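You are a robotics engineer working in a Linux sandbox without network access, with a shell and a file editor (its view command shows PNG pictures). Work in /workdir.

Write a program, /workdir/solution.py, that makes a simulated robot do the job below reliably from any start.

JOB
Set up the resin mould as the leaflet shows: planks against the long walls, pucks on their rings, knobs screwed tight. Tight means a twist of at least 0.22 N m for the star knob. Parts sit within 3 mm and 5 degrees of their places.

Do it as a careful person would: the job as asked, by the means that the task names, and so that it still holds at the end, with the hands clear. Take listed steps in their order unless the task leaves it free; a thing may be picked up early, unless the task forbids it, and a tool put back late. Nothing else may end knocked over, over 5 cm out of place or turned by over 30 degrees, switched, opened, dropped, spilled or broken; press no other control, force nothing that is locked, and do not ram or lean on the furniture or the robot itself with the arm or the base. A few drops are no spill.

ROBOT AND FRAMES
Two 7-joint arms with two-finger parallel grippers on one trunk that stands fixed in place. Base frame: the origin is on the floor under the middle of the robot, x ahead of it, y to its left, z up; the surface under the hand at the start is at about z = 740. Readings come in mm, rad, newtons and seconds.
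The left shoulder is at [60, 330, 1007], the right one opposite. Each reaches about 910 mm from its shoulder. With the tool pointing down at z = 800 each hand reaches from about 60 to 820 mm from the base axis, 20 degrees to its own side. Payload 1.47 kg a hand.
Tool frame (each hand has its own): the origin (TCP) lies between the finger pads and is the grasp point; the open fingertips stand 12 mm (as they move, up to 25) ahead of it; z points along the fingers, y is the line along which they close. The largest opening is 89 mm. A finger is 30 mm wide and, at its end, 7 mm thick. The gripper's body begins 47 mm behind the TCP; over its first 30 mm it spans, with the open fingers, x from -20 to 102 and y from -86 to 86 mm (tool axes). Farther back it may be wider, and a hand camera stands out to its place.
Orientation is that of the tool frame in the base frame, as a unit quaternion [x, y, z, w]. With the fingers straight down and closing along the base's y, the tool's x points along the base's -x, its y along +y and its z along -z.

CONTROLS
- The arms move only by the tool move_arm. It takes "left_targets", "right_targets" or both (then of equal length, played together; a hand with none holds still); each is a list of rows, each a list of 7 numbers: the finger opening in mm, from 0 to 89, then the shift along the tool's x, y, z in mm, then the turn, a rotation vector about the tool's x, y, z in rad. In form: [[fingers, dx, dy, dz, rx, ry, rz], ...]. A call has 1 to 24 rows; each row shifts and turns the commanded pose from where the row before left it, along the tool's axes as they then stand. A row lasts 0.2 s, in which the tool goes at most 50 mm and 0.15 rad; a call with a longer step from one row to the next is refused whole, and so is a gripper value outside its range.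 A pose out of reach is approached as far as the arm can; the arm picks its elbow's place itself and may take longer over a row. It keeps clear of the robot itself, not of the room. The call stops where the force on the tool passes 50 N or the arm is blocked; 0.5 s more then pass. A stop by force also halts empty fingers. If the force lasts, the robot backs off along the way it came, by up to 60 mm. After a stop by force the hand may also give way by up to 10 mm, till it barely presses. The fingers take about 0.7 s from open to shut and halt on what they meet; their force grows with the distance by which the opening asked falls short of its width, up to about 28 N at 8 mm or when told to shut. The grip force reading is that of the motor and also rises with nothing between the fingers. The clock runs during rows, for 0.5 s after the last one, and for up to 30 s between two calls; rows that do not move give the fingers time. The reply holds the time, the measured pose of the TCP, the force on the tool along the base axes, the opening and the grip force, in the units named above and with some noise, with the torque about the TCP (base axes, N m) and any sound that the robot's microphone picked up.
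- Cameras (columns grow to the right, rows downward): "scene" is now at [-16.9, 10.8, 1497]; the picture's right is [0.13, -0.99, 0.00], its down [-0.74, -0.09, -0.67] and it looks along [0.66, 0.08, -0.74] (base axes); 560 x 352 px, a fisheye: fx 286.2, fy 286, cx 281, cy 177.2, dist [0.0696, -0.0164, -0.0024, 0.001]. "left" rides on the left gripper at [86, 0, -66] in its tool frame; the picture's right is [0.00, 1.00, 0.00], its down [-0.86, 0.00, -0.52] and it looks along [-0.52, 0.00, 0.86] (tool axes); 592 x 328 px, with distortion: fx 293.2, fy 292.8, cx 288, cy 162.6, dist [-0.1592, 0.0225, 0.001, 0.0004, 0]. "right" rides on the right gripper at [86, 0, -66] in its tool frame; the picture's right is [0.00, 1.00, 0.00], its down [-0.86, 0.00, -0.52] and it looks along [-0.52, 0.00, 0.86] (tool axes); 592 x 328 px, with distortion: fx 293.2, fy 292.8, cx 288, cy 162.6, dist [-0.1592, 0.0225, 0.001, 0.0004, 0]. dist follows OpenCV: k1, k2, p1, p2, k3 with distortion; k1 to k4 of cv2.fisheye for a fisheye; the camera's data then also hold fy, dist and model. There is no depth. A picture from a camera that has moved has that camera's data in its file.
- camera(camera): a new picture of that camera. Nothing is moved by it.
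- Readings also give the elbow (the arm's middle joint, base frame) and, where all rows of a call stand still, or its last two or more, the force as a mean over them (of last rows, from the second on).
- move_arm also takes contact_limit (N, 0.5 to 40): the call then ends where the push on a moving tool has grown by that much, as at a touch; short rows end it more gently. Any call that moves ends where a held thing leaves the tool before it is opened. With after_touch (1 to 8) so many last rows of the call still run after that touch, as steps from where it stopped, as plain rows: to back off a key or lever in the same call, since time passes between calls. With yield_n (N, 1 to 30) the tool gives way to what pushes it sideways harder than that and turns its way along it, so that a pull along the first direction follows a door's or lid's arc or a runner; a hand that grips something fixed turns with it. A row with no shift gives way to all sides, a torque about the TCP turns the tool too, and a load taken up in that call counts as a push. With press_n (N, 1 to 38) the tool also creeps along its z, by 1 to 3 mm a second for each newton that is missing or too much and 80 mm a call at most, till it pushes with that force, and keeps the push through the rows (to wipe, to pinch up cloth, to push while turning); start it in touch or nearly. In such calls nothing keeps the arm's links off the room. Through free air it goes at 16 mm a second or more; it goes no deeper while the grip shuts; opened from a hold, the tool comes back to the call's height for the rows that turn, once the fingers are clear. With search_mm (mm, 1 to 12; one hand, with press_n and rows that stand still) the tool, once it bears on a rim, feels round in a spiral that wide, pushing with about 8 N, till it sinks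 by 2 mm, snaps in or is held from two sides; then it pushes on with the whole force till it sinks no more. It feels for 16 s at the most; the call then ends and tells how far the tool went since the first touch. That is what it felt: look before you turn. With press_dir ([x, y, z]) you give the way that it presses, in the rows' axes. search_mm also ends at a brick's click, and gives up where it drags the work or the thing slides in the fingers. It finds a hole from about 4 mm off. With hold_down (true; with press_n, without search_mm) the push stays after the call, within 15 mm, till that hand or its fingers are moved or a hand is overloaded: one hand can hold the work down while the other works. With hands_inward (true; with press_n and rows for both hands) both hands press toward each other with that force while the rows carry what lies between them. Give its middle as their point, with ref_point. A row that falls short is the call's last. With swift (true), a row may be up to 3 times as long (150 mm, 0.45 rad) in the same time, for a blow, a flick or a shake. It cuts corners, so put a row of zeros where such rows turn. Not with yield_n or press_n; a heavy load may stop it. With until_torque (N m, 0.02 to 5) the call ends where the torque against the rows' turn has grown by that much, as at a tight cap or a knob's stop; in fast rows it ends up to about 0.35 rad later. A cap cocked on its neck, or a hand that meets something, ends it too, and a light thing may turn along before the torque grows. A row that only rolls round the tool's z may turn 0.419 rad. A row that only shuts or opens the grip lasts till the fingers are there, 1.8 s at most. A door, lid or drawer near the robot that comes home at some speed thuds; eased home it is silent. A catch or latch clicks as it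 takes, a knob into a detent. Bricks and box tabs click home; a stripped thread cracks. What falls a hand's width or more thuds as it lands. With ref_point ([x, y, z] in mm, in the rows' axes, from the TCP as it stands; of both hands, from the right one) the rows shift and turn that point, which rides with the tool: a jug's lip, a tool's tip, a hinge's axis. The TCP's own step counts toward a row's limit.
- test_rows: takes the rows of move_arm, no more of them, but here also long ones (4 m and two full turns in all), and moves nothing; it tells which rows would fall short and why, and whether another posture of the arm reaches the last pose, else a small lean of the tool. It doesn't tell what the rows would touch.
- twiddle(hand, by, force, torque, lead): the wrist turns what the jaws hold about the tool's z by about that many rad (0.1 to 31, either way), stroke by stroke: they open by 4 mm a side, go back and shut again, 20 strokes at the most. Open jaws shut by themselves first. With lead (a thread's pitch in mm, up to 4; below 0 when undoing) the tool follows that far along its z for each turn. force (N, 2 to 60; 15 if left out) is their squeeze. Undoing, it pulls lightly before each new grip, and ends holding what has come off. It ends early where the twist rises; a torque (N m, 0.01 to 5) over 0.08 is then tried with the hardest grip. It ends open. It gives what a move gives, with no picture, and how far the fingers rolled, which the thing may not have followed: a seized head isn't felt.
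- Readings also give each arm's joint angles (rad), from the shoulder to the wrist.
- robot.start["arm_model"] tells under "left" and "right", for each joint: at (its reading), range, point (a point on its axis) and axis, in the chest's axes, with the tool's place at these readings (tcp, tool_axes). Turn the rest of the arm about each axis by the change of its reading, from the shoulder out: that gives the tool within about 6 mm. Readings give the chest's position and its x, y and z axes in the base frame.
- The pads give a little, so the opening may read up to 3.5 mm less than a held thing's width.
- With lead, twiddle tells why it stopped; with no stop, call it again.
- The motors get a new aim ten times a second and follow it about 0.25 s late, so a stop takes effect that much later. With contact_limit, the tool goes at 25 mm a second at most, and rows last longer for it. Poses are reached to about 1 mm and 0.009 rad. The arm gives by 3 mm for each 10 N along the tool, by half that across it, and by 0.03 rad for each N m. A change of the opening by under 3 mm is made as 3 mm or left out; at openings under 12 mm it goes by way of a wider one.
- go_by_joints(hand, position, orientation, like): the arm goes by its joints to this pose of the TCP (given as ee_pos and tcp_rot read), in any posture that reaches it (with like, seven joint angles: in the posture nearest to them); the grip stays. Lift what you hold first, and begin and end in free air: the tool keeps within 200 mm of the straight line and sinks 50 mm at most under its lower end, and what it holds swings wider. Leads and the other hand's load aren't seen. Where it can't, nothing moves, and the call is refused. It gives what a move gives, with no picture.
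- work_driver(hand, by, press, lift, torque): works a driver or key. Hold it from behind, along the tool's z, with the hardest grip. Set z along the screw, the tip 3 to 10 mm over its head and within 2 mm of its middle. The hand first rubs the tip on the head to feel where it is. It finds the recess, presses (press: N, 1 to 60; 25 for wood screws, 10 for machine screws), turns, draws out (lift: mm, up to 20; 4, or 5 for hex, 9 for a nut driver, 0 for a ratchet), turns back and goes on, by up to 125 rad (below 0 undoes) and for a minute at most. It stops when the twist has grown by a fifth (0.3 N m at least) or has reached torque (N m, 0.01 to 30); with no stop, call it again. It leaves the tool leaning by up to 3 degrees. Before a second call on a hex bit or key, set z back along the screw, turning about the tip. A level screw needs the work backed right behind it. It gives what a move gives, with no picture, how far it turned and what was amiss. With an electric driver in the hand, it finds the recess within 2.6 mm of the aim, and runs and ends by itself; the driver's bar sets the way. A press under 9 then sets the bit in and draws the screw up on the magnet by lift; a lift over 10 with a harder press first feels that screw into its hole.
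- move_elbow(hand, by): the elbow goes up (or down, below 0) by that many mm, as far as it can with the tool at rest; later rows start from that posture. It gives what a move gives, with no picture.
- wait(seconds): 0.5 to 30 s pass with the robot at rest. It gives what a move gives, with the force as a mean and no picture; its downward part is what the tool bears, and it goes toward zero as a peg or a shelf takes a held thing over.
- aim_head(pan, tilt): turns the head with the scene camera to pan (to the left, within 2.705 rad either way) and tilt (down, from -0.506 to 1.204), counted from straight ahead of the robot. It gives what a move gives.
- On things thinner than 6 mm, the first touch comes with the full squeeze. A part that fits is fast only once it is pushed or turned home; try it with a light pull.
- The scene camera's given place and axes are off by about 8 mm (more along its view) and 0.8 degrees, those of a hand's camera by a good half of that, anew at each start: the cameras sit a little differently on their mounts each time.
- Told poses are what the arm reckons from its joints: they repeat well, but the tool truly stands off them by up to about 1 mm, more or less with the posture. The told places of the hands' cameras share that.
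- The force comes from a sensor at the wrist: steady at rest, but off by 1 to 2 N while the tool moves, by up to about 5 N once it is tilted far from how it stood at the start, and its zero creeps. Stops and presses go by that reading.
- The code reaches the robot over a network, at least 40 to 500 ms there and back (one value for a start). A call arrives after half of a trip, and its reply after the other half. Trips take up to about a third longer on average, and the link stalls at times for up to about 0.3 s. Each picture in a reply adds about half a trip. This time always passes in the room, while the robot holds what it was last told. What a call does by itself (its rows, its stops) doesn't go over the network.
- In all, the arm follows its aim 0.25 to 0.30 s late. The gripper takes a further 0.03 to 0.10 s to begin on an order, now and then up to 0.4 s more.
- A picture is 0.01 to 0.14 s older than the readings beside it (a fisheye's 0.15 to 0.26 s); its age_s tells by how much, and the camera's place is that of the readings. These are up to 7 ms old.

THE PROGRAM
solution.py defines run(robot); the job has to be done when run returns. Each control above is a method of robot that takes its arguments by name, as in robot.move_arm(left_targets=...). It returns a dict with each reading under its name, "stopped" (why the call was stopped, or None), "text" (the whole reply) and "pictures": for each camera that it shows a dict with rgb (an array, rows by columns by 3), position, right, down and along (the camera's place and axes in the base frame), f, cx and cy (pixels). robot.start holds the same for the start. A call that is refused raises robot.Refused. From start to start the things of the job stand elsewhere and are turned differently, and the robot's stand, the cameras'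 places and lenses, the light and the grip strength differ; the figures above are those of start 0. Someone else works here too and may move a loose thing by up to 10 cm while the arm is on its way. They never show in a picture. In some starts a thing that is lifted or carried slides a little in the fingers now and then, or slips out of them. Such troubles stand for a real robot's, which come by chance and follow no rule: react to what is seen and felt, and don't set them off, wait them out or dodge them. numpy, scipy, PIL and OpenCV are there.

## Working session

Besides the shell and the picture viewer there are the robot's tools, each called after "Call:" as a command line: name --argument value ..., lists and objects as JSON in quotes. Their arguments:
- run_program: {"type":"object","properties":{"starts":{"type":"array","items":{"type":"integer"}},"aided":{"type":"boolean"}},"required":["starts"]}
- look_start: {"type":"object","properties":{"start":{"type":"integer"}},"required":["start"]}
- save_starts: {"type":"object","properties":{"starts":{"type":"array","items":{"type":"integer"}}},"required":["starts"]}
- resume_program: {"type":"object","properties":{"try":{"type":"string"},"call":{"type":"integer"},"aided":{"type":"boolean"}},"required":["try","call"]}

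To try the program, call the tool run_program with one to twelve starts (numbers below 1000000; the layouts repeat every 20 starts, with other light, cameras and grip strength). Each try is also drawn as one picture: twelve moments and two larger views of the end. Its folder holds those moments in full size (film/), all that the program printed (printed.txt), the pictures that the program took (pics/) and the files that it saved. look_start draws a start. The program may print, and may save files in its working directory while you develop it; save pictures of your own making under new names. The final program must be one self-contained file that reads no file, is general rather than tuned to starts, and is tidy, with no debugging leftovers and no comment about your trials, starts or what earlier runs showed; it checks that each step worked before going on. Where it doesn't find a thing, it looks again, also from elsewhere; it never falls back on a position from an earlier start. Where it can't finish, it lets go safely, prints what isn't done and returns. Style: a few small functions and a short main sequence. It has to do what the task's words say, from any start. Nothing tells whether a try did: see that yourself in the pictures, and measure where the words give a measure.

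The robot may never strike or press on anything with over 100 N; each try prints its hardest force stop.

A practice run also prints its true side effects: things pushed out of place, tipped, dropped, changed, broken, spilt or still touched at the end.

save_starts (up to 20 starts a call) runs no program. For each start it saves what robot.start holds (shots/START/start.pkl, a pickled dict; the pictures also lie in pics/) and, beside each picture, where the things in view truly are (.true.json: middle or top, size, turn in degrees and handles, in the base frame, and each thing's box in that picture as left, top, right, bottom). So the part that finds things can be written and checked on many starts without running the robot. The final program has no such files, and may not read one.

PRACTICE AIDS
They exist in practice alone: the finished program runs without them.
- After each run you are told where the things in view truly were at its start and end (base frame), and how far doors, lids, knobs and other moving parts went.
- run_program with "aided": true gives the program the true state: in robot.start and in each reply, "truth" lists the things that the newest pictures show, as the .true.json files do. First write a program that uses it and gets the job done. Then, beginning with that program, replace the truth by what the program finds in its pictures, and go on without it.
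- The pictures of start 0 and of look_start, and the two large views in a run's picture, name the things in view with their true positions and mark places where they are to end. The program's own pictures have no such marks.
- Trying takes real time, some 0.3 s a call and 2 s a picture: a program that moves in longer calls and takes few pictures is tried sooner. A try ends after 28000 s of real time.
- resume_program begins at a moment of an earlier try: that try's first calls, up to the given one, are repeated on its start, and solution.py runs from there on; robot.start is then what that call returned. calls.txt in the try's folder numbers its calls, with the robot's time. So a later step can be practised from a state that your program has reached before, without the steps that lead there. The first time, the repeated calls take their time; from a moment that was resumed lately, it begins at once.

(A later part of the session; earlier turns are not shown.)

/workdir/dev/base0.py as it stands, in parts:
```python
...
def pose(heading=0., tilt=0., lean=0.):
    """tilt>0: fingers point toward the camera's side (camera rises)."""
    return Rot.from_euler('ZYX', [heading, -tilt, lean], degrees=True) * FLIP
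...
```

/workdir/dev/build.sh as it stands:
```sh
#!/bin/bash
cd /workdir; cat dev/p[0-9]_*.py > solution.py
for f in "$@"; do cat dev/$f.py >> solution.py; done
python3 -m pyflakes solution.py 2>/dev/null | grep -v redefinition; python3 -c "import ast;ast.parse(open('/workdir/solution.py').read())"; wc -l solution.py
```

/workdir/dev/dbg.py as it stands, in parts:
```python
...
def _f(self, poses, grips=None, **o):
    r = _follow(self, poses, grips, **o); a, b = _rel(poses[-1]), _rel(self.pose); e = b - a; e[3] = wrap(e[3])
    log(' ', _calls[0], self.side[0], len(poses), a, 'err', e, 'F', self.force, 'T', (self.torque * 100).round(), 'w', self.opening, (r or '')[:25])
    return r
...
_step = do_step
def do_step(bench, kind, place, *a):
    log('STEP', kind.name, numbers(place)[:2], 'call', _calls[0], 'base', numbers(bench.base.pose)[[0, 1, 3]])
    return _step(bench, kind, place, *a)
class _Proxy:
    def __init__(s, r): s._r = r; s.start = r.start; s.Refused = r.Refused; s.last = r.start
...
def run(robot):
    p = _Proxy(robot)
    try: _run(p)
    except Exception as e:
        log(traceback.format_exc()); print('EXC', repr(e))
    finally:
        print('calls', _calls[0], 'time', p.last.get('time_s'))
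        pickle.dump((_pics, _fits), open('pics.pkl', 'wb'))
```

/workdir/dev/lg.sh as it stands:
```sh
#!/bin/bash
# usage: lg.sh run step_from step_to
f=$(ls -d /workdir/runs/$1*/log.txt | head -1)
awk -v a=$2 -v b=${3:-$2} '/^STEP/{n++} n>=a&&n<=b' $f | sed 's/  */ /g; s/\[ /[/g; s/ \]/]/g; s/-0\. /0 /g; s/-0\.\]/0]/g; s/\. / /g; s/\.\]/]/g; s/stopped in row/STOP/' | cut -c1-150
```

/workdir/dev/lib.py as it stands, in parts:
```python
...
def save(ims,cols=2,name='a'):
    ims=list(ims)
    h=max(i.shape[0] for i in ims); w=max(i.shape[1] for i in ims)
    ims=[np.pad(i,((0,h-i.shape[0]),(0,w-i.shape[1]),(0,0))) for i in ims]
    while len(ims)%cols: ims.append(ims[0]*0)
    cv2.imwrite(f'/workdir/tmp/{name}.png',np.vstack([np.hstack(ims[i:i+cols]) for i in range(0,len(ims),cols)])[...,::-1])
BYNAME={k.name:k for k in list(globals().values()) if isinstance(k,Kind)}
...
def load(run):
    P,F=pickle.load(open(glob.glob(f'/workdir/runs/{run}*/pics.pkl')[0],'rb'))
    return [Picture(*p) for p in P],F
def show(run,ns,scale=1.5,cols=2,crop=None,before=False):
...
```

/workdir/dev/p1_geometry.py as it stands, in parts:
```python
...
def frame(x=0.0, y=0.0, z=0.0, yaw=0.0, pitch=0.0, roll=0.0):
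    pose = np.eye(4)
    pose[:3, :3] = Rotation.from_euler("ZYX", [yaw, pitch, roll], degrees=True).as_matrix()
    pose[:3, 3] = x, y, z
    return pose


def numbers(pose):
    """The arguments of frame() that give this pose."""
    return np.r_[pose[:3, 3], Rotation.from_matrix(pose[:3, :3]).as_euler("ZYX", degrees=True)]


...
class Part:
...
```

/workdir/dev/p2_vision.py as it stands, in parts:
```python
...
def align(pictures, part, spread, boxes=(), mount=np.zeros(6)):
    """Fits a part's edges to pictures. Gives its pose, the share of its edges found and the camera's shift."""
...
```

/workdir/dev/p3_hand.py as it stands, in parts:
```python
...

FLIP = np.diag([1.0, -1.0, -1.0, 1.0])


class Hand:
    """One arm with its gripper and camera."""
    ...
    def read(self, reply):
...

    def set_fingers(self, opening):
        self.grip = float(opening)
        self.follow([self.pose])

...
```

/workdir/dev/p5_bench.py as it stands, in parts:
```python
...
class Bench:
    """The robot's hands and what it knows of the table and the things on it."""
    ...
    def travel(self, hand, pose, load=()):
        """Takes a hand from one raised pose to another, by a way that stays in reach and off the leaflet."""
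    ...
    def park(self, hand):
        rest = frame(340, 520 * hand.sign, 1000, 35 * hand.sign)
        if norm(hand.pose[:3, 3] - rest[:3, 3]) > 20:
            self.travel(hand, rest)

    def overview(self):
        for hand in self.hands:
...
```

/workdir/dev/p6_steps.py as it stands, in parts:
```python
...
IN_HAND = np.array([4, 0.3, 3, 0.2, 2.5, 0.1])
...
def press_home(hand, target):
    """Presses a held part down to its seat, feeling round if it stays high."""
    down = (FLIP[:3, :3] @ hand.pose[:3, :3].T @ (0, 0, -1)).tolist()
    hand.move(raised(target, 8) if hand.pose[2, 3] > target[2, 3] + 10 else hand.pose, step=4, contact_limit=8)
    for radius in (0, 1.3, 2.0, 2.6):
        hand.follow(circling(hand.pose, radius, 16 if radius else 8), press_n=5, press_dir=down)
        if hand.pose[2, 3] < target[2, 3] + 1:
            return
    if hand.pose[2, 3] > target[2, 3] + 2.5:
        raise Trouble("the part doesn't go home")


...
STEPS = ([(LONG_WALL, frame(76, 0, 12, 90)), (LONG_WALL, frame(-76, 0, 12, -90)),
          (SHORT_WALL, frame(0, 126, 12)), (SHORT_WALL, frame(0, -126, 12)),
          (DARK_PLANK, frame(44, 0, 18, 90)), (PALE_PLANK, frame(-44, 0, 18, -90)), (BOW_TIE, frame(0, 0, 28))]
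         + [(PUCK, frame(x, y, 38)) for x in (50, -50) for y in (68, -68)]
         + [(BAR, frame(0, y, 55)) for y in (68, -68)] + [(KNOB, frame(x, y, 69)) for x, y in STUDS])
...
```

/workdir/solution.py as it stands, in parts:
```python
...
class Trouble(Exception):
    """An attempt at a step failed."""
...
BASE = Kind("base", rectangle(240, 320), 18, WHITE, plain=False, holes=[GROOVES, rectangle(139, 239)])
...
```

```bash
cd /workdir; ls runs/011_start4; sed -n 160,172p runs/011_start4/calls.txt | cut -c1-400; python3 - <<'E'
import pickle
s=pickle.load(open('/workdir/shots/4/start.pkl','rb'))
for side in ('left','right'):
    m=s['arm_model'][side]
    for k,v in m.items(): print(side,k,v)
E
```

```text
calls.txt
film
film.png
log.txt
pics
pics.pkl
printed.txt
solution.py
160 293.1 s move_arm
161 294.6 s move_arm
162 296.6 s move_arm
163 298.4 s move_arm
164 300.2 s move_arm
165 304.0 s move_arm
166 305.1 s move_arm
167 306.3 s wait
168 306.6 s camera
169 307.9 s move_arm
170 310.6 s move_arm
171 315.3 s move_arm
172 316.4 s move_arm
left at [1.43641, -0.82118, -0.77423, 2.13367, -0.54123, 1.64934, -2.33892]
left range [[-3.05433, 3.05433], [-2.02458, 2.05949], [-3.05433, 3.05433], [-0.05236, 3.15905], [-3.05433, 3.05433], [-1.65806, 3.10669], [-3.05433, 3.05433]]
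left point [[60.0, 330.0, 0.0], [60.0, 330.0, 0.0], [31.3, 542.5, 199.6], [71.1, 522.1, 227.1], [333.5, 308.3, 320.5], [333.5, 308.3, 320.5], [386.6, 253.8, 223.5]]
left axis [[0.0, 0.0, -1.0], [0.991, 0.1341, 0.0], [0.0981, -0.7253, -0.6814], [0.6447, 0.5679, -0.5117], [-0.6936, 0.716, -0.0791], [0.7182, 0.6959, 0.002], [-0.0019, -0.001, 1.0]]
left slides [False, False, False, False, False, False, False]
left tcp [386.9, 254.0, 73.7]
left tool_axes [[-1.0, -0.0015, -0.0019], [-0.0015, 1.0, 0.001], [0.0019, 0.001, -1.0]]
right at [0.44471, -0.04573, 0.09931, 2.01446, 0.00506, 1.17234, -2.59949]
right range [[-3.05433, 3.05433], [-2.02458, 2.05949], [-3.05433, 3.05433], [-0.05236, 3.15905], [-3.05433, 3.05433], [-1.65806, 3.10669], [-3.05433, 3.05433]]
right point [[60.0, -330.0, 0.0], [60.0, -330.0, 0.0], [47.9, -335.8, 292.7], [92.8, -308.6, 295.1], [388.8, -129.9, 233.7], [388.8, -129.9, 233.7], [453.9, -90.7, 136.7]]
right axis [[0.0, 0.0, 1.0], [-0.4303, 0.9027, 0.0], [-0.0413, -0.0197, 0.999], [-0.5175, 0.8557, -0.0045], [0.7896, 0.4755, -0.3877], [-0.5159, 0.8567, 0.0001], [0.0002, 0.0002, -1.0]]
right slides [False, False, False, False, False, False, False]
right tcp [453.9, -90.7, -13.1]
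right tool_axes [[-1.0, 0.0, -0.0002], [0.0, 1.0, 0.0002], [0.0002, 0.0002, -1.0]]
```

```bash
cd /workdir; python3 - <<'E'
exec(open('dev/lib.py').read())
show('011_start0',[23],scale=2,cols=1,before=True)
E
```

```text
(no output)
```

View /workdir/tmp/a.png

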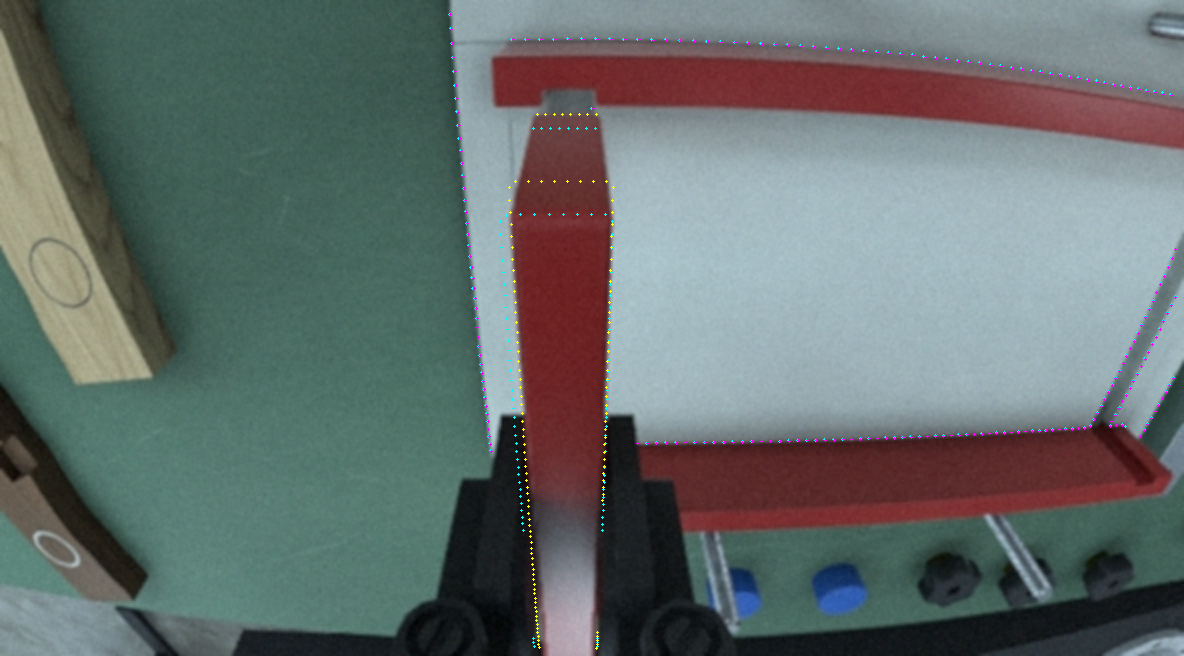

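```bash
cd /workdir; cat dev/p[0-9]_*.py > solution.py; cat >> solution.py <<'E'

def run(robot):
    np.set_printoptions(suppress=True, precision=2, linewidth=200)
    s=robot.start
    print(s['text'][:1500])
    print(robot.test_rows(left_targets=[[0,0,20,0,0,0,0]])['text'])
    print(robot.test_rows(left_targets=[[0,20,0,0,0,0,0]])['text'])
    print(robot.test_rows(left_targets=[[0,-20,0,0,0,0,0]])['text'])
E
```

```text
(no output)
```

Call:
resume_program --try "011_start4" --call 166 --aided true

```text
start 4: the program ran to its end; ended at 306 s after 3 calls; force stops 0; side effects: mould dark is still touched; picture: runs/012_start4/film.png
truly, at the start (base frame, mm): long mould wall middle [592.0, 162.0, 761.0], turned -6.0 degrees; short mould wall middle [551.0, -379.0, 761.0], turned 5.0 degrees; clamp bar middle [550.0, -254.0, 747.0], turned -4.0 degrees; long mould wall middle [637.0, 201.0, 761.0], turned 1.0 degrees; short mould wall middle [501.0, -529.0, 761.0], turned -16.0 degrees; clamp bar middle [559.0, -326.0, 747.0], turned 1.0 degrees; pale oak plank middle [541.0, 276.0, 750.0], turned -4.0 degrees; dark oak plank middle [610.0, 410.0, 750.0], turned -16.0 degrees; bow tie middle [408.0, -444.0, 748.0], turned -141.0 degrees; pressure puck middle [412.0, 137.0, 748.0], turned -76.0 degrees; pressure puck middle [411.0, 81.0, 748.0], turned -79.0 degrees; pressure puck middle [392.0, 7.0, 748.0], turned 161.0 degrees; pressure puck middle [388.0, -45.0, 748.0], turned 14.0 degrees; star knob middle [389.0, -106.0, 750.0], turned -93.0 degrees; star knob middle [359.0, -177.0, 750.0], turned -79.0 degrees; star knob middle [381.0, -276.0, 750.0], turned -58.0 degrees
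truly, at the end (base frame, mm): long mould wall middle [667.0, -51.0, 773.0], turned 84.0 degrees; short mould wall middle [578.0, -168.0, 773.0], turned -6.0 degrees; clamp bar middle [550.0, -254.0, 747.0], turned -4.0 degrees; long mould wall middle [515.0, -35.0, 773.0], turned -96.0 degrees; short mould wall middle [603.0, 82.0, 773.0], turned 174.0 degrees; clamp bar middle [559.0, -326.0, 747.0], turned 1.0 degrees; pale oak plank middle [541.0, 276.0, 750.0], turned -4.0 degrees; dark oak plank middle [618.0, -27.0, 845.0], turned 81.0 degrees; bow tie middle [408.0, -444.0, 748.0], turned -141.0 degrees; pressure puck middle [412.0, 137.0, 748.0], turned -76.0 degrees; pressure puck middle [411.0, 81.0, 748.0], turned -79.0 degrees; pressure puck middle [392.0, 7.0, 748.0], turned 161.0 degrees; pressure puck middle [388.0, -45.0, 748.0], turned 14.0 degrees; star knob middle [389.0, -106.0, 750.0], turned -93.0 degrees; star knob middle [359.0, -177.0, 750.0], turned -79.0 degrees; star knob middle [381.0, -276.0, 750.0], turned -58.0 degrees
time_s: 305.1
left_ee_pos: [618.4, -26.6, 863.1]
left_tcp_rot: [0.764, 0.645, -0.001, 0.001]
left_ft_force: [0.2, -0.1, -1.6]
left_torque: [0.02, 0.04, -0.01]
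left_opening: 52.1
left_gripper_force: 27.6
left_joint angles: [3.06, -1.37, -1.566, 1.138, -1.389, 1.656, 2.468]
left_elbow: [350.0, 301.0, 1066.1]
left hand out of reach, approached as far as the arm can: row 1 (row 1: joint 1 at its end (1 is at the shoulder); short by 20.0 mm and 0.07 rad)
right_ee_pos: [340.4, -520.2, 998.6]
right_tcp_rot: [0.954, -0.299, 0.001, -0.003]
right_ft_force: [0.1, 0.3, -0.3]
right_torque: [-0.02, -0.01, 0.02]
right_opening: 17.9
right_gripper_force: 0.1
right_joint angles: [-1.234, -0.552, 0.527, 2.386, 0.288, 1.258, -0.258]
right_elbow: [46.9, -212.9, 1279.9]
left joints allow a turn about the tool's z of: [5.411, -0.524]
chest position: [-0.2, -0.1, 1006.8]
chest axes: [[1.0, 0.0, 0.0], [0.0, 1.0, 0.0], [0.0, 0.0, 1.0]]
head pan, tilt: [-0.002, 0.93]
left hand would fall short: row 1 (row 1: joint 1 at its end (1 is at the shoulder); short by 19.0 mm and 0.0 rad; another posture of the arm reaches the last pose)
every row is in reach
left hand would fall short: row 1 (row 1: joint 1 at its end (1 is at the shoulder); short by 19.0 mm and 0.0 rad; another posture of the arm reaches the last pose)
```

```bash
cd /workdir; cat > dev/t12.py <<'E'
exec(open('/workdir/dev/lib.py').read())
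for run in sys.argv[1:]:
    P,F=load(run); seen=set()
    for f in F:
        if np.allclose(f[4],IN_HAND) and f[0] not in seen:
            seen.add(f[0]); k=BYNAME[f[1]]; held=Part(k,f[2]); out=[]
            for sp in (IN_HAND, IN_HAND*(1,1,.03,1,.03,1), IN_HAND*(1,1,.03,1,1,1)):
                p,s,_=align([P[f[0]]],held,sp); out.append('%s %.2f'%(numbers(inv(held.pose)@p)[[0,1,2,4]].round(1),s))
            print(run,f[0],f[1],' | '.join(out))
E
python3 dev/t12.py 009_start0 010_start0 010_start4 011_start0 011_start4
```

```text
010_start0 15 long wall [ 0.1 -0.1 -0.4 -0. ] 0.80 | [ 0.1 -0.1 -0.   0. ] 0.81 | [-0.1 -0.1 -0.   0.2] 0.80
010_start0 19 long wall [-0.9 -0.1 -0.9 -2.1] 0.72 | [-3.8 -0.1 -0.   0. ] 0.62 | [-1.3 -0.1 -0.  -1.7] 0.72
010_start0 23 short wall [-0.6 -0.2 -1.8 -1. ] 0.97 | [-0.4 -0.2 -0.   0. ] 0.80 | [-0.6 -0.2 -0.   0.6] 0.91
010_start0 27 short wall [-0.2 -0.2 -0.7  0.4] 0.87 | [ 0.4 -0.2 -0.   0. ] 0.79 | [-0.2 -0.2 -0.   0.6] 0.87
010_start0 31 dark plank [-2.  -0.6  1.9  0.7] 0.62 | [ 0.3 -0.1  0.  -0. ] 0.77 | [ 0.3 -0.1  0.  -0.1] 0.77
010_start0 35 pale plank [-1.2 -0.2  0.5  0.7] 0.76 | [-1.4 -0.2  0.   0. ] 0.74 | [-1.6 -0.3  0.   0.5] 0.75
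010_start0 39 bow tie [-1.  -0.1 -0.5  0.6] 0.67 | [-0.5 -0.   0.   0. ] 0.63 | [-0.6 -0.1 -0.   0.3] 0.67
010_start4 16 long wall [-0.2  0.1 -0.4  0.4] 0.84 | [-0.4  0.1 -0.   0. ] 0.80 | [-0.3  0.1 -0.   0.6] 0.83
010_start4 20 long wall [-0.2 -0.1 -0.5  0.1] 0.91 | [-0.2 -0.1 -0.   0. ] 0.91 | [-0.4 -0.1 -0.   0.4] 0.92
011_start0 15 long wall [ 0.2 -0.2 -0.3 -0.1] 0.82 | [ 0.2 -0.2 -0.   0. ] 0.82 | [ 0.1 -0.2 -0.   0.1] 0.82
011_start0 19 long wall [-0.6 -0.1 -0.3  0.2] 0.95 | [-0.4 -0.2 -0.   0. ] 0.87 | [-0.7 -0.1 -0.   0.4] 0.95
011_start0 23 short wall [ 0.9 -0.3 -5.7  0.8] 0.58 | [ 2.2  0.1 -0.   0. ] 0.43 | [ 4.  -0.  -0.   2.6] 0.31
011_start4 16 long wall [-0.7 -0.1 -0.8  0. ] 0.70 | [-0.4 -0.1 -0.   0. ] 0.63 | [-0.6 -0.1 -0.   0.2] 0.69
011_start4 20 long wall [-0.1  0.  -0.6  0.2] 0.95 | [-0.1  0.  -0.   0. ] 0.96 | [-0.3  0.  -0.   0.5] 0.96
011_start4 24 short wall [-0.5 -0.  -0.8 -0.2] 0.93 | [-0.4  0.  -0.  -0. ] 0.82 | [-0.4  0.  -0.  -0. ] 0.82
011_start4 28 short wall [ 0.3 -0.1 -5.3 -1.6] 0.77 | [ 0.9 -0.3 -0.   0. ] 0.48 | [ 4.6 -0.1 -0.   4.2] 0.70
011_start4 32 dark plank [-1.4 -0.2 -2.6  1.3] 0.77 | [ 1.9 -0.5 -0.  -0. ] 0.40 | [ 2.2  0.3 -0.   2.6] 0.40
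```

```bash
cd /workdir; dev/lg.sh 011_start4 4 | tail -16; python3 - <<'E'
exec(open('dev/lib.py').read())
ims=[]
for run,n in (('010_start0',23),('011_start0',23),('011_start4',24),('011_start4',28)):
    P,F=load(run); im=P[n].data['rgb'][20:328,235:335]
    im=(255*(im/255.)**0.7).astype(np.uint8)
    ims.append(cv2.resize(im,None,fx=2.8,fy=2.8,interpolation=cv2.INTER_CUBIC))
save(ims,4)
E
```

```text
 139 r 5 [3.2 -336.9 134.9 11.3 -0.1 0] err [-0.3 0.6 -0.4 -0.1 0 0.1] F [0.2 -0.2 -1.1] T [3 1 2] w 12.0 
 140 r 6 [8 -126 134.9 0 -0.1 0] err [0.8 -1.1 0.9 -0.1 0.1 0.1] F [-0.4 0.4 -0.9] T [-3 -9 1] w 12.0 
 align 28 short wall [0.3 -0.1 -5.3 0 -1.6 0] 0.77 
 align 28 base [0.5 0.1 0 -0.1 0 0] 0.97 
 143 r 2 [10.2 -125.9 106.4 0 5.5 0] err [0.4 0.4 -0.9 0 0 0.1] F [-0.3 0.5 -0.6] T [-6 -6 3] w 12.0 
 144 r 5 [10.2 -125.9 94.4 0 5.5 0] err [-0.6 -0.2 0.9 0 -0.1 0.1] F [-0.2 0.4 -0.7] T [-2 -7 2] w 12.0 
 145 r 3 [13.2 -125.9 94.4 0 5.5 0] err [-0.4 0 -0.3 0 -0.1 0.1] F [-0.3 0.3 -0.7] T [-1 -1 2] w 12.0 
 146 r 7 [10.1 -125.9 90 0 1.5 0] err [0.4 -0.3 0.3 0 0.5 -0.2] F [-0.2 0.2 -0.6] T [-2 -2 2] w 12.0 
 147 r 1 [8.9 -125.9 90 0 1.5 0] err [0.2 -0.2 -0.2 0 0 -0.1] F [0.3 0.2 -0.8] T [0 3 2] w 12.0 
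 148 r 7 [8.9 -125.9 63 0 1.5 0] err [0.3 0.3 0.1 0 0 -0.1] F [0 0.2 -0.8] T [-2 -3 3] w 12.0 
 149 r 9 [9.1 -125.6 63.1 0 1.5 -0.1] err [0.7 -0.3 -8.1 0 0.2 0] F [0.7 -0.5 3.1] T [0 20 6] w 12.0 
 150 r 1 [9.9 -125.9 55 0 1.7 -0.1] err [-0.1 0 0 0 0 0] F [-0.1 0.4 -0.4] T [-3 -3 2] w 17.9 
 151 r 5 [8.9 -125.9 140 0 1.5 0] err [-1.5 0.3 -2.6 0 -0.4 -0.1] F [-0.1 0.2 -0.4] T [-1 -3 1] w 17.9 
 align 29 base [0.2 0.2 0 0 0 0] 0.93 
 align 29 short wall [0.8 0.1 -0.4 -0.1 0.1 0] 0.95 
check short wall [0.8 0.1 -0.4 -0.1 0.1 0] 0.95
```

View /workdir/tmp/a.png

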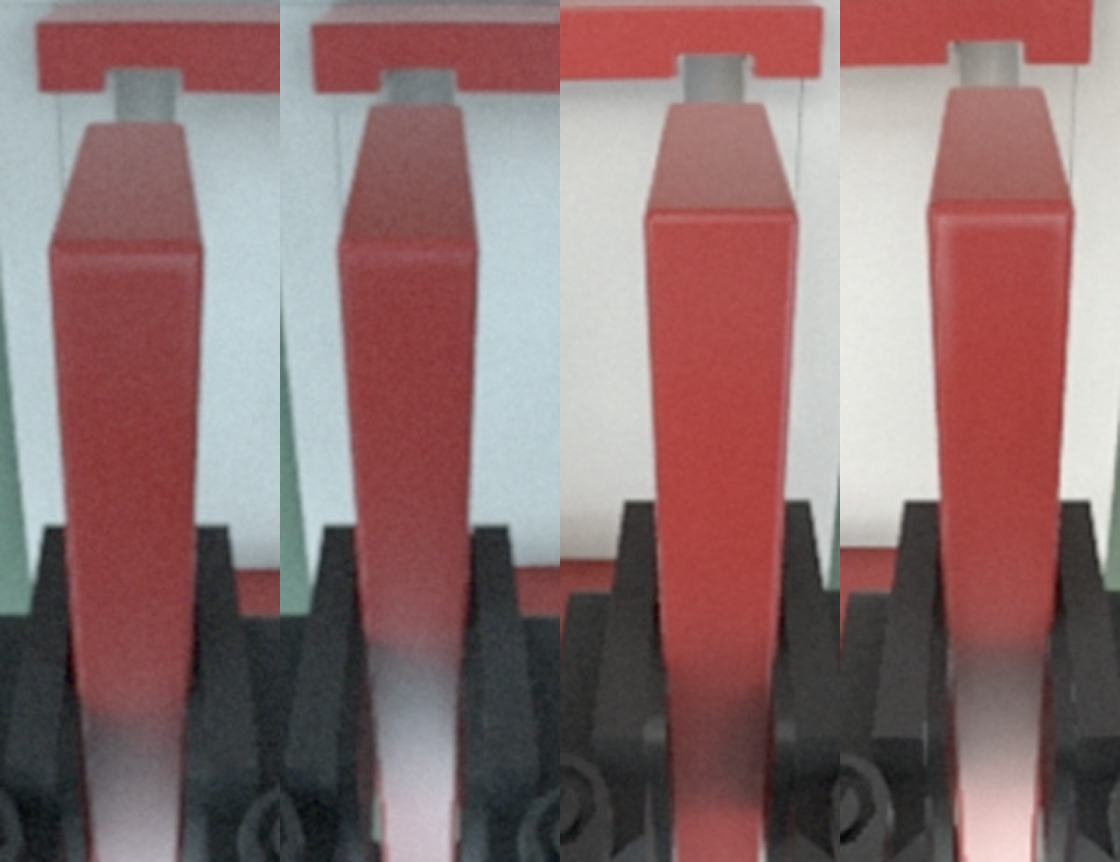

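```bash
cd /workdir; cat > dev/t12.py <<'E'
exec(open('/workdir/dev/lib.py').read())
for run in sys.argv[1:]:
    P,F=load(run); seen=set()
    for f in F:
        if np.allclose(f[4],IN_HAND) and f[0] not in seen:
            seen.add(f[0]); k=BYNAME[f[1]]; out=[]
            t=time.time()
            for z in (0,-4,-8,-12):
                held=Part(k,frame(z=z)@f[2])
                p,s,_=align([P[f[0]]],held,np.array([3,.3,2,.2,2.5,.1])); out.append('%s %.2f'%(numbers(inv(f[2])@p)[[0,2,4]].round(1),s))
            print(run[:3]+run[-1],f[0],f[1][:7],' | '.join(out),'%.1fs'%(time.time()-t))
E
python3 dev/t12.py 010_start0 010_start4 011_start0 011_start4
```

```text
0100 15 long wa [ 0.  -0.3  0. ] 0.79 | [ 1.  -2.6 -1.2] 0.91 | [ 2.  -5.5 -2.6] 0.76 | [ 3.3 -8.7 -4.1] 0.68 0.2s
0100 19 long wa [-1.1 -0.5 -1.9] 0.72 | [-0.6 -3.9 -3.5] 0.83 | [ 0.9 -6.7 -5.1] 0.84 | [ 1.1 -8.4 -6. ] 0.68 0.2s
0100 23 short w [-0.5 -1.7 -1. ] 0.96 | [-0.6 -2.2 -1.1] 0.95 | [-0.7 -3.  -1.3] 0.91 | [-0.4 -6.4 -4.4] 0.68 0.2s
0100 27 short w [-0.2 -0.6  0.4] 0.87 | [-0.3 -1.5  0.3] 0.88 | [-1.2 -6.5 -0.4] 0.77 | [-1.2 -9.2 -2.1] 0.72 0.2s
0100 31 dark pl [-0.   0.4 -0.2] 0.75 | [ 0.   0.3 -0.1] 0.76 | [ 0.2  0.2 -0.1] 0.77 | [ -2.7 -11.3   0.7] 0.09 0.2s
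0100 35 pale pl [-1.2  0.5  0.7] 0.76 | [-1.3  0.4  0.7] 0.76 | [-1.4  0.3  0.6] 0.76 | [-4.2 -6.2 -5.7] 0.55 0.2s
0100 39 bow tie [-1.  -0.5  0.6] 0.67 | [-1.1 -0.6  0.7] 0.67 | [-1.3 -0.8  0.8] 0.66 | [-5.4 -9.5 -1.3] 0.25 0.2s
0104 16 long wa [-0.2 -0.2  0.5] 0.84 | [ 0.8 -3.2 -1.1] 0.84 | [ 1.9 -6.1 -2.7] 0.85 | [  3.8 -10.2  -5.5] 0.90 0.2s
0104 20 long wa [-0.3 -0.4  0.2] 0.92 | [ 0.7 -2.8 -1.2] 0.96 | [ 1.8 -5.4 -2.6] 0.94 | [ 3.1 -8.5 -4.1] 0.85 0.2s
0110 15 long wa [ 0.2 -0.2 -0.1] 0.82 | [ 1.2 -2.8 -1.4] 0.86 | [ 2.5 -5.9 -2.9] 0.74 | [ 3.6 -8.6 -4.2] 0.68 0.2s
0110 19 long wa [-0.6 -0.3  0.2] 0.95 | [ 0.3 -2.6 -1. ] 0.89 | [ 1.5 -5.4 -2.5] 0.72 | [ 2.8 -8.6 -3.9] 0.64 0.2s
0110 23 short w [ 1.  -3.5  2.5] 0.46 | [ 0.9 -5.9  0.8] 0.59 | [  1.3 -10.4  -3.7] 0.60 | [  5.8 -12.1  -5.2] 0.63 0.2s
0114 16 long wa [-0.7 -0.6  0.1] 0.69 | [-0.9 -3.4 -0.7] 0.61 | [-1.7 -6.6 -0.9] 0.73 | [ -0.3 -10.8  -4. ] 0.59 0.2s
0114 20 long wa [-0.2 -0.4  0.3] 0.95 | [ 0.8 -2.7 -1. ] 0.97 | [ 2.  -5.5 -2.6] 0.94 | [ 3.3 -8.7 -4.1] 0.74 0.2s
0114 24 short w [-0.5 -0.7 -0.1] 0.90 | [-0.6 -1.3 -0.3] 0.96 | [-0.7 -2.2 -0.4] 0.91 | [-1.5 -8.5 -2.1] 0.59 0.2s
0114 28 short w [ 0.4 -4.6 -1.4] 0.77 | [ 0.5 -6.8 -3.3] 0.78 | [ 0.5 -7.6 -3.5] 0.79 | [ 0.5 -9.7 -4.8] 0.78 0.2s
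0114 32 dark pl [-1.4 -2.5  1.3] 0.77 | [-1.4 -2.6  1.3] 0.78 | [-1.5 -2.7  1.2] 0.78 | [-1.6 -2.9  1.1] 0.79 0.2s
```

```bash
cd /workdir; python3 - <<'E'
import re
def sub(f,a,b,n=1):
    s=open(f).read(); assert a in s,(f,a); open(f,'w').write(s.replace(a,b,n))
sub('dev/p3_hand.py','''FLIP = np.diag([1.0, -1.0, -1.0, 1.0])
''','''FLIP = np.diag([1.0, -1.0, -1.0, 1.0])
ELBOW_UP = [-0.6, -0.5, 0.0, 2.4, 0.0, 1.25, 0.0]       # the joints of either arm at rest
''')
sub('dev/p3_hand.py','''    def set_fingers(self''','''    def straighten(self, rest):
        """Brings the elbow back over the line from shoulder to hand, where the arm reaches best."""
        if np.abs(self.joints - ELBOW_UP).max() > 0.35:
            turn = Rotation.from_matrix((rest @ FLIP)[:3, :3]).as_quat()
            self.read(self.robot.go_by_joints(hand=self.side, position=rest[:3, 3].tolist(),
                                              orientation=turn.tolist(), like=ELBOW_UP))

    def set_fingers(self''')
sub('dev/p5_bench.py','''            self.travel(hand, rest)
''','''            self.travel(hand, rest)
        hand.straighten(rest)
''')
sub('dev/p6_steps.py','''    if hand.pose[2, 3] > target[2, 3] + 2.5:
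        raise Trouble("the part doesn't go home")''','''    if hand.pose[2, 3] > target[2, 3] + 4.5:
        raise Trouble("the part doesn't go home")''')
sub('dev/dbg.py','''(r or '')[:25])''','''(r or '')[:25], 'J', self.joints[[0, 1, 2, 4]] if len(poses) > 1 and not o and norm(e[:3]) > 2.5 or norm(poses[0][:3, 3] - poses[-1][:3, 3]) > 100 else '')''')
sub('dev/dbg.py','''    return _step(bench, kind, place, *a)
''','''    _states[len(bench.placed) + 1] = (_calls[0], bench.table, bench.base.pose, bench.head_shift, [(h.given_mount, h.mount, h.grip, h.shoulder) for h in bench.hands],
        [(p.kind.name, p.pose) for p in bench.loose], [(p.kind.name, p.pose) for p in bench.placed])
    return _step(bench, kind, place, *a)
_states = {}; _RESUME = None
def _restore(self, robot):
    n, table, base, shift, hands, loose, placed = _RESUME
    by = {k.name: k for k in globals().values() if isinstance(k, Kind)}
    self.robot, self.table, self.base, self.head_shift = robot, table, Part(BASE, base), shift
    self.loose, self.placed = [[Part(by[k], p) for k, p in l] for l in (loose, placed)]
    self.hands = []; r = robot.wait(seconds=0.5); _calls[0] = n + 1
    for side, (a, b, c, d) in zip(('left', 'right'), hands):
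        h = Hand.__new__(Hand); h.robot, h.side, h.sign, h.given_mount, h.mount, h.grip, h.shoulder = robot, side, 1 if side == 'left' else -1, a, b, c, d
        h.read(r); self.hands.append(h)
    _B[:] = [self]; del STEPS[:len(placed)]
''')
sub('dev/dbg.py','''    p = _Proxy(robot)
''','''    p = _Proxy(robot)
    if _RESUME: Bench.__init__ = _restore; Bench.get_ready = lambda s: None
''')
sub('dev/dbg.py','''open('pics.pkl', 'wb'))''','''open('pics.pkl', 'wb')); pickle.dump(_states, open('states.pkl', 'wb'))''')
E
cat > dev/resume.sh <<'E'
#!/bin/bash
# usage: resume.sh run step
cd /workdir; dev/build.sh dbg
python3 - $1 $2 <<'P'
import pickle,sys,glob,base64
s=pickle.load(open(glob.glob(f'/workdir/runs/{sys.argv[1]}*/states.pkl')[0],'rb'))[int(sys.argv[2])]
open('/workdir/solution.py','a').write('import base64\n_RESUME = pickle.loads(base64.b64decode(%r))\n'%base64.b64encode(pickle.dumps(s)))
print('resume at call',s[0])
P
E
chmod +x dev/resume.sh; sed -i 's/cut -c1-150/cut -c1-170/' dev/lg.sh; dev/build.sh dbg
```

```text
1045 solution.py
```

Call:
run_program --starts '[0,4]' --aided true

```text
start 0: the program ran to its end; ended at 179 s after 87 calls; force stops 0; side effects: none; picture: runs/013_start0/film.png
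truly, at the start (base frame, mm): long mould wall middle [492.0, 212.0, 761.0], turned -6.0 degrees; short mould wall middle [484.0, -341.0, 761.0], turned -5.0 degrees; clamp bar middle [459.0, -202.0, 747.0], turned -6.0 degrees; long mould wall middle [458.0, 262.0, 761.0], turned 6.0 degrees; short mould wall middle [418.0, -451.0, 761.0], turned -101.0 degrees; clamp bar middle [452.0, -270.0, 747.0], turned -2.0 degrees; pale oak plank middle [606.0, 335.0, 750.0], turned 0.0 degrees; dark oak plank middle [440.0, 456.0, 750.0], turned -174.0 degrees; bow tie middle [563.0, -433.0, 748.0], turned 77.0 degrees; pressure puck middle [303.0, 200.0, 748.0], turned -90.0 degrees; pressure puck middle [295.0, 117.0, 748.0], turned 100.0 degrees; pressure puck middle [303.0, 64.0, 748.0], turned -99.0 degrees; pressure puck middle [296.0, 2.0, 748.0], turned -95.0 degrees; star knob middle [295.0, -64.0, 750.0], turned -96.0 degrees; star knob middle [276.0, -124.0, 750.0], turned -176.0 degrees; star knob middle [261.0, -195.0, 750.0], turned -56.0 degrees
truly, at the end (base frame, mm): long mould wall middle [567.0, -1.0, 773.0], turned 84.0 degrees; short mould wall middle [484.0, -341.0, 761.0], turned -5.0 degrees; clamp bar middle [459.0, -202.0, 747.0], turned -6.0 degrees; long mould wall middle [461.0, 245.0, 746.0], turned 7.0 degrees; short mould wall middle [418.0, -451.0, 761.0], turned -101.0 degrees; clamp bar middle [452.0, -270.0, 747.0], turned -2.0 degrees; pale oak plank middle [606.0, 335.0, 750.0], turned 0.0 degrees; dark oak plank middle [440.0, 456.0, 750.0], turned -174.0 degrees; bow tie middle [563.0, -433.0, 748.0], turned 77.0 degrees; pressure puck middle [303.0, 200.0, 748.0], turned -90.0 degrees; pressure puck middle [295.0, 117.0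, 748.0], turned 100.0 degrees; pressure puck middle [303.0, 64.0, 748.0], turned -99.0 degrees; pressure puck middle [296.0, 2.0, 748.0], turned -95.0 degrees; star knob middle [295.0, -64.0, 750.0], turned -96.0 degrees; star knob middle [276.0, -124.0, 750.0], turned -176.0 degrees; star knob middle [261.0, -195.0, 750.0], turned -56.0 degrees
EXC Trouble('the long wall has slipped')
calls 87 time 178.3

start 4: the program ran to its end; ended at 274 s after 145 calls; force stops 0; side effects: none; picture: runs/013_start4/film.png
truly, at the start (base frame, mm): long mould wall middle [592.0, 162.0, 761.0], turned -6.0 degrees; short mould wall middle [551.0, -379.0, 761.0], turned 5.0 degrees; clamp bar middle [550.0, -254.0, 747.0], turned -4.0 degrees; long mould wall middle [637.0, 201.0, 761.0], turned 1.0 degrees; short mould wall middle [501.0, -529.0, 761.0], turned -16.0 degrees; clamp bar middle [559.0, -326.0, 747.0], turned 1.0 degrees; pale oak plank middle [541.0, 276.0, 750.0], turned -4.0 degrees; dark oak plank middle [610.0, 410.0, 750.0], turned -16.0 degrees; bow tie middle [408.0, -444.0, 748.0], turned -141.0 degrees; pressure puck middle [412.0, 137.0, 748.0], turned -76.0 degrees; pressure puck middle [411.0, 81.0, 748.0], turned -79.0 degrees; pressure puck middle [392.0, 7.0, 748.0], turned 161.0 degrees; pressure puck middle [388.0, -45.0, 748.0], turned 14.0 degrees; star knob middle [389.0, -106.0, 750.0], turned -93.0 degrees; star knob middle [359.0, -177.0, 750.0], turned -79.0 degrees; star knob middle [381.0, -276.0, 750.0], turned -58.0 degrees
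truly, at the end (base frame, mm): long mould wall middle [667.0, -51.0, 773.0], turned 84.0 degrees; short mould wall middle [557.0, -378.0, 761.0], turned 6.0 degrees; clamp bar middle [550.0, -254.0, 747.0], turned -4.0 degrees; long mould wall middle [515.0, -35.0, 773.0], turned -96.0 degrees; short mould wall middle [604.0, 82.0, 773.0], turned 174.0 degrees; clamp bar middle [559.0, -326.0, 747.0], turned 1.0 degrees; pale oak plank middle [541.0, 276.0, 750.0], turned -4.0 degrees; dark oak plank middle [610.0, 410.0, 750.0], turned -16.0 degrees; bow tie middle [408.0, -444.0, 748.0], turned -141.0 degrees; pressure puck middle [412.0, 137.0, 748.0], turned -76.0 degrees; pressure puck middle [411.0, 81.0, 748.0], turned -79.0 degrees; pressure puck middle [392.0, 7.0, 748.0], turned 161.0 degrees; pressure puck middle [388.0, -45.0, 748.0], turned 14.0 degrees; star knob middle [389.0, -106.0, 750.0], turned -93.0 degrees; star knob middle [359.0, -177.0, 750.0], turned -79.0 degrees; star knob middle [381.0, -276.0, 750.0], turned -58.0 degrees
EXC Trouble('the short wall has slipped')
calls 145 time 273.0
```

```bash
cd /workdir; dev/lg.sh 013_start0 2 | grep -v "^ File\|^ ~\|^ *\^" | cut -c1-170 | head -20; echo; dev/lg.sh 013_start4 4 | head -18; grep -h " J \[" runs/013_start4/log.txt | sed 's/  */ /g' | awk '{print $1,$2}' ORS=' '; grep -h " J \[" runs/013_start4/log.txt | sed 's/.* J //; s/  */ /g' | tr '\n' ' '; grep -c go_by runs/013*/calls.txt
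```

```text
STEP long wall [-76 0] call 72 base [491 6.8 -5.8]
 73 l 14 [-202.2 495.3 260 40.8 0 0] err [-1 -0.6 -1.2 -0.2 -0.2 -0.3] F [0 0 0.1] T [0 1 0] w 18.3 J [-0.2 -0.5 -0.4 -0.2]
 way left cost 2.6 grasp [-45 0 38.9 180 0 0] goal [-76 0 12 -90 0 0] slack 39 43 True
 77 l 9 [-18.7 260.3 135.9 11.8 0 0] err [0 1.8 0 0.1 0 0.1] F [0 0 0.2] T [0 -1 0] w 24.4 J [-0.2 0 0.4 0]
 align 18 long wall [-3.8 0.8 0 -0.3 0 0] 0.82 
 align 18 long wall [3.5 -0.8 0 -0.4 0 0] 0.95 
 align 18 pale plank [-1.8 0.3 0 0.2 0 0] 0.98 
 align 18 pale plank [1.7 6 0 0.8 0 0] 0.7 
 align 18 puck [0 0 0 0 0 0] 0.0 
 way left cost 1.6 grasp [45 0 38.9 0 0 0] goal [-76 0 12 -90 0 0] slack 39 52 True
 80 l 1 [-15.1 260 135.9 11.4 0 0] err [-0.4 -1.1 0.1 -0.1 0 0.1] F [-0.1 0 -0.1] T [-1 -3 0] w 24.4 J 
 81 l 2 [-15.1 260 88.9 11.4 0 0] err [0.3 -0.4 0.4 -0.1 0.1 0.1] F [0.1 0.2 0.2] T [-4 1 1] w 24.4 J 
 82 l 11 [-15.1 260 38.9 11.4 0 0] err [0.8 -0.5 -1 0 0.1 -0.3] F [0 0.2 0.1] T [-3 0 1] w 24.4 J 
 83 l 1 [-14.3 259.5 37.9 11.4 0.1 -0.3] err [-0.1 0.1 0.2 0 -0.6 0] F [0.2 0.2 0] T [-2 -7 -1] w 11.9 J 
 84 l 5 [-14.5 260.1 135.1 11.4 -0.4 0] err [0.5 -0.5 1.5 0 0.1 0.1] F [-0.3 -0.2 0.5] T [2 -4 0] w 0.0 STOP 5 (left ha J 
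 85 l 14 [-76 -45.6 135.1 -90 -0.4 0] err [-0.1 -0.3 0.5 -0.1 0.1 0] F [0.1 0 0.2] T [-1 2 0] w 0.0 J [0.2 0.3 0.7 -0.2]
 align 19 long wall [-2.4 0.5 -0.9 0.4 0.7 0] 0.21 
 align 19 long wall [-3.4 0.5 0 0.4 0 0] 0.21 
Traceback (most recent call last):

STEP short wall [0 -126] call 130 base [590.6 -43.2 -5.9]
 132 r 28 [-200.3 -500.1 260 -29.1 0 0] err [-1.6 -0.1 0.1 -0.3 0 0.5] F [-0.1 0.2 -0.1] T [-2 -2 1] w 17.9 J [-0.8 -0.5 0.2 0.1]
 way right cost 0.1 grasp [8 0 36.9 0 0 0] goal [0 -126 12 0 0 0] slack 47 60 True
 135 r 8 [2.1 -338.4 133.9 13 0 0] err [-1.4 -0.6 -2.3 -0.2 0.3 -0.4] F [-0.1 0.2 -0.3] T [-2 -2 1] w 24.1 J [-0.5 0.2 0.4 -0.1]
 align 27 short wall [0.6 1.3 0 -1.6 0 0] 0.98 
 align 27 clamp bar [0.1 0.8 0 1.2 0 0] 0.82 
 way right cost 0.1 grasp [8 0 36.9 0 0 0] goal [0 -126 12 0 0 0] slack 47 60 True
 138 r 1 [2.4 -337.3 133.9 11.4 0 0] err [0 0.6 -0.3 0.3 0.1 -0.1] F [-0.1 0 -0.3] T [1 -2 2] w 24.1 J 
 139 r 2 [2.4 -337.3 86.9 11.4 0 0] err [0.1 0.3 0.5 -0.1 0 0.5] F [0.2 0.3 -0.2] T [-3 1 2] w 24.1 J 
 140 r 11 [2.4 -337.3 36.9 11.4 0 0] err [0.3 0 0.1 -0.2 0.1 -0.1] F [0.2 0.3 -0.3] T [-3 0 2] w 24.1 J 
 141 r 1 [2.8 -337.2 37 11.2 0.1 -0.1] err [0 -0.2 -0.1 0 0 0] F [0.3 0.1 -0.2] T [-3 3 2] w 12.0 J 
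 142 r 5 [2.8 -337.2 133.9 11.4 0.1 0] err [-0.9 -0.3 -0.3 0.2 -0.3 -0.2] F [-0.1 0.3 -0.3] T [-3 -1 1] w 0.0 STOP 5 (right h J 
 143 r 6 [8.3 -126 133.9 0 0.1 0] err [-0.3 0.3 -0.5 -0.1 0 -0.2] F [0.1 0.2 -0.1] T [-3 -1 0] w 0.0 J [-0.1 0.4 0.5 -0.2]
 align 28 short wall [4.4 0 -1.6 0 2.8 0] 0.46 
Traceback (most recent call last):
 File "solution.py", line 1040, in run
 try: _run(p)
 ~~~~^^^
3 l 6 r 10 l 19 l 22 l 25 l 28 l 30 r 33 r 39 r 42 r 49 r 53 l 64 l 75 l 78 l 82 l 90 l 101 l 104 l 108 r 117 r 128 r 132 r 135 r 143 r [ 0.2 -0.6 -0.6 -0.4] [-0.5 -0.5 -0.1 -0. ] [ 0.3 0.5 0.4 -0.2] [ 0.4 -0.3 0.3 0.3] [ 0.4 0.9 0.4 -0.3] [ 0.3 0.4 0.2 -0.1] [-0.1 -0.5 -0.4 -0.2] [-0.1 0.4 0.7 -0.3] [ 0.1 0.9 0.8 -0.6] [-0.1 -0.3 0.7 0.7] [-0. 0.5 0.6 -0.3] [-1.3 -0.6 0.5 0.3] [-0.1 0.4 0.4 -0.3] [ 0.4 0.9 0.1 -0.1] [ 0.4 0.9 0.1 -0.1] [-0.2 -0.5 -0.3 -0.2] [-0.1 0.6 0.3 -0.3] [ 0. 0.6 0.8 -0.4] [ 0. 0.6 0.8 -0.4] [-1. -0.5 0.3 0.2] [-0.5 0.2 0. -0. ] [ 0.3 0.9 0.6 -0.5] [ 0.3 0.9 0.6 -0.5] [-0.8 -0.5 0.2 0.1] [-0.5 0.2 0.4 -0.1] [-0.1 0.4 0.5 -0.2] runs/013_start0/calls.txt:3
runs/013_start4/calls.txt:5
```

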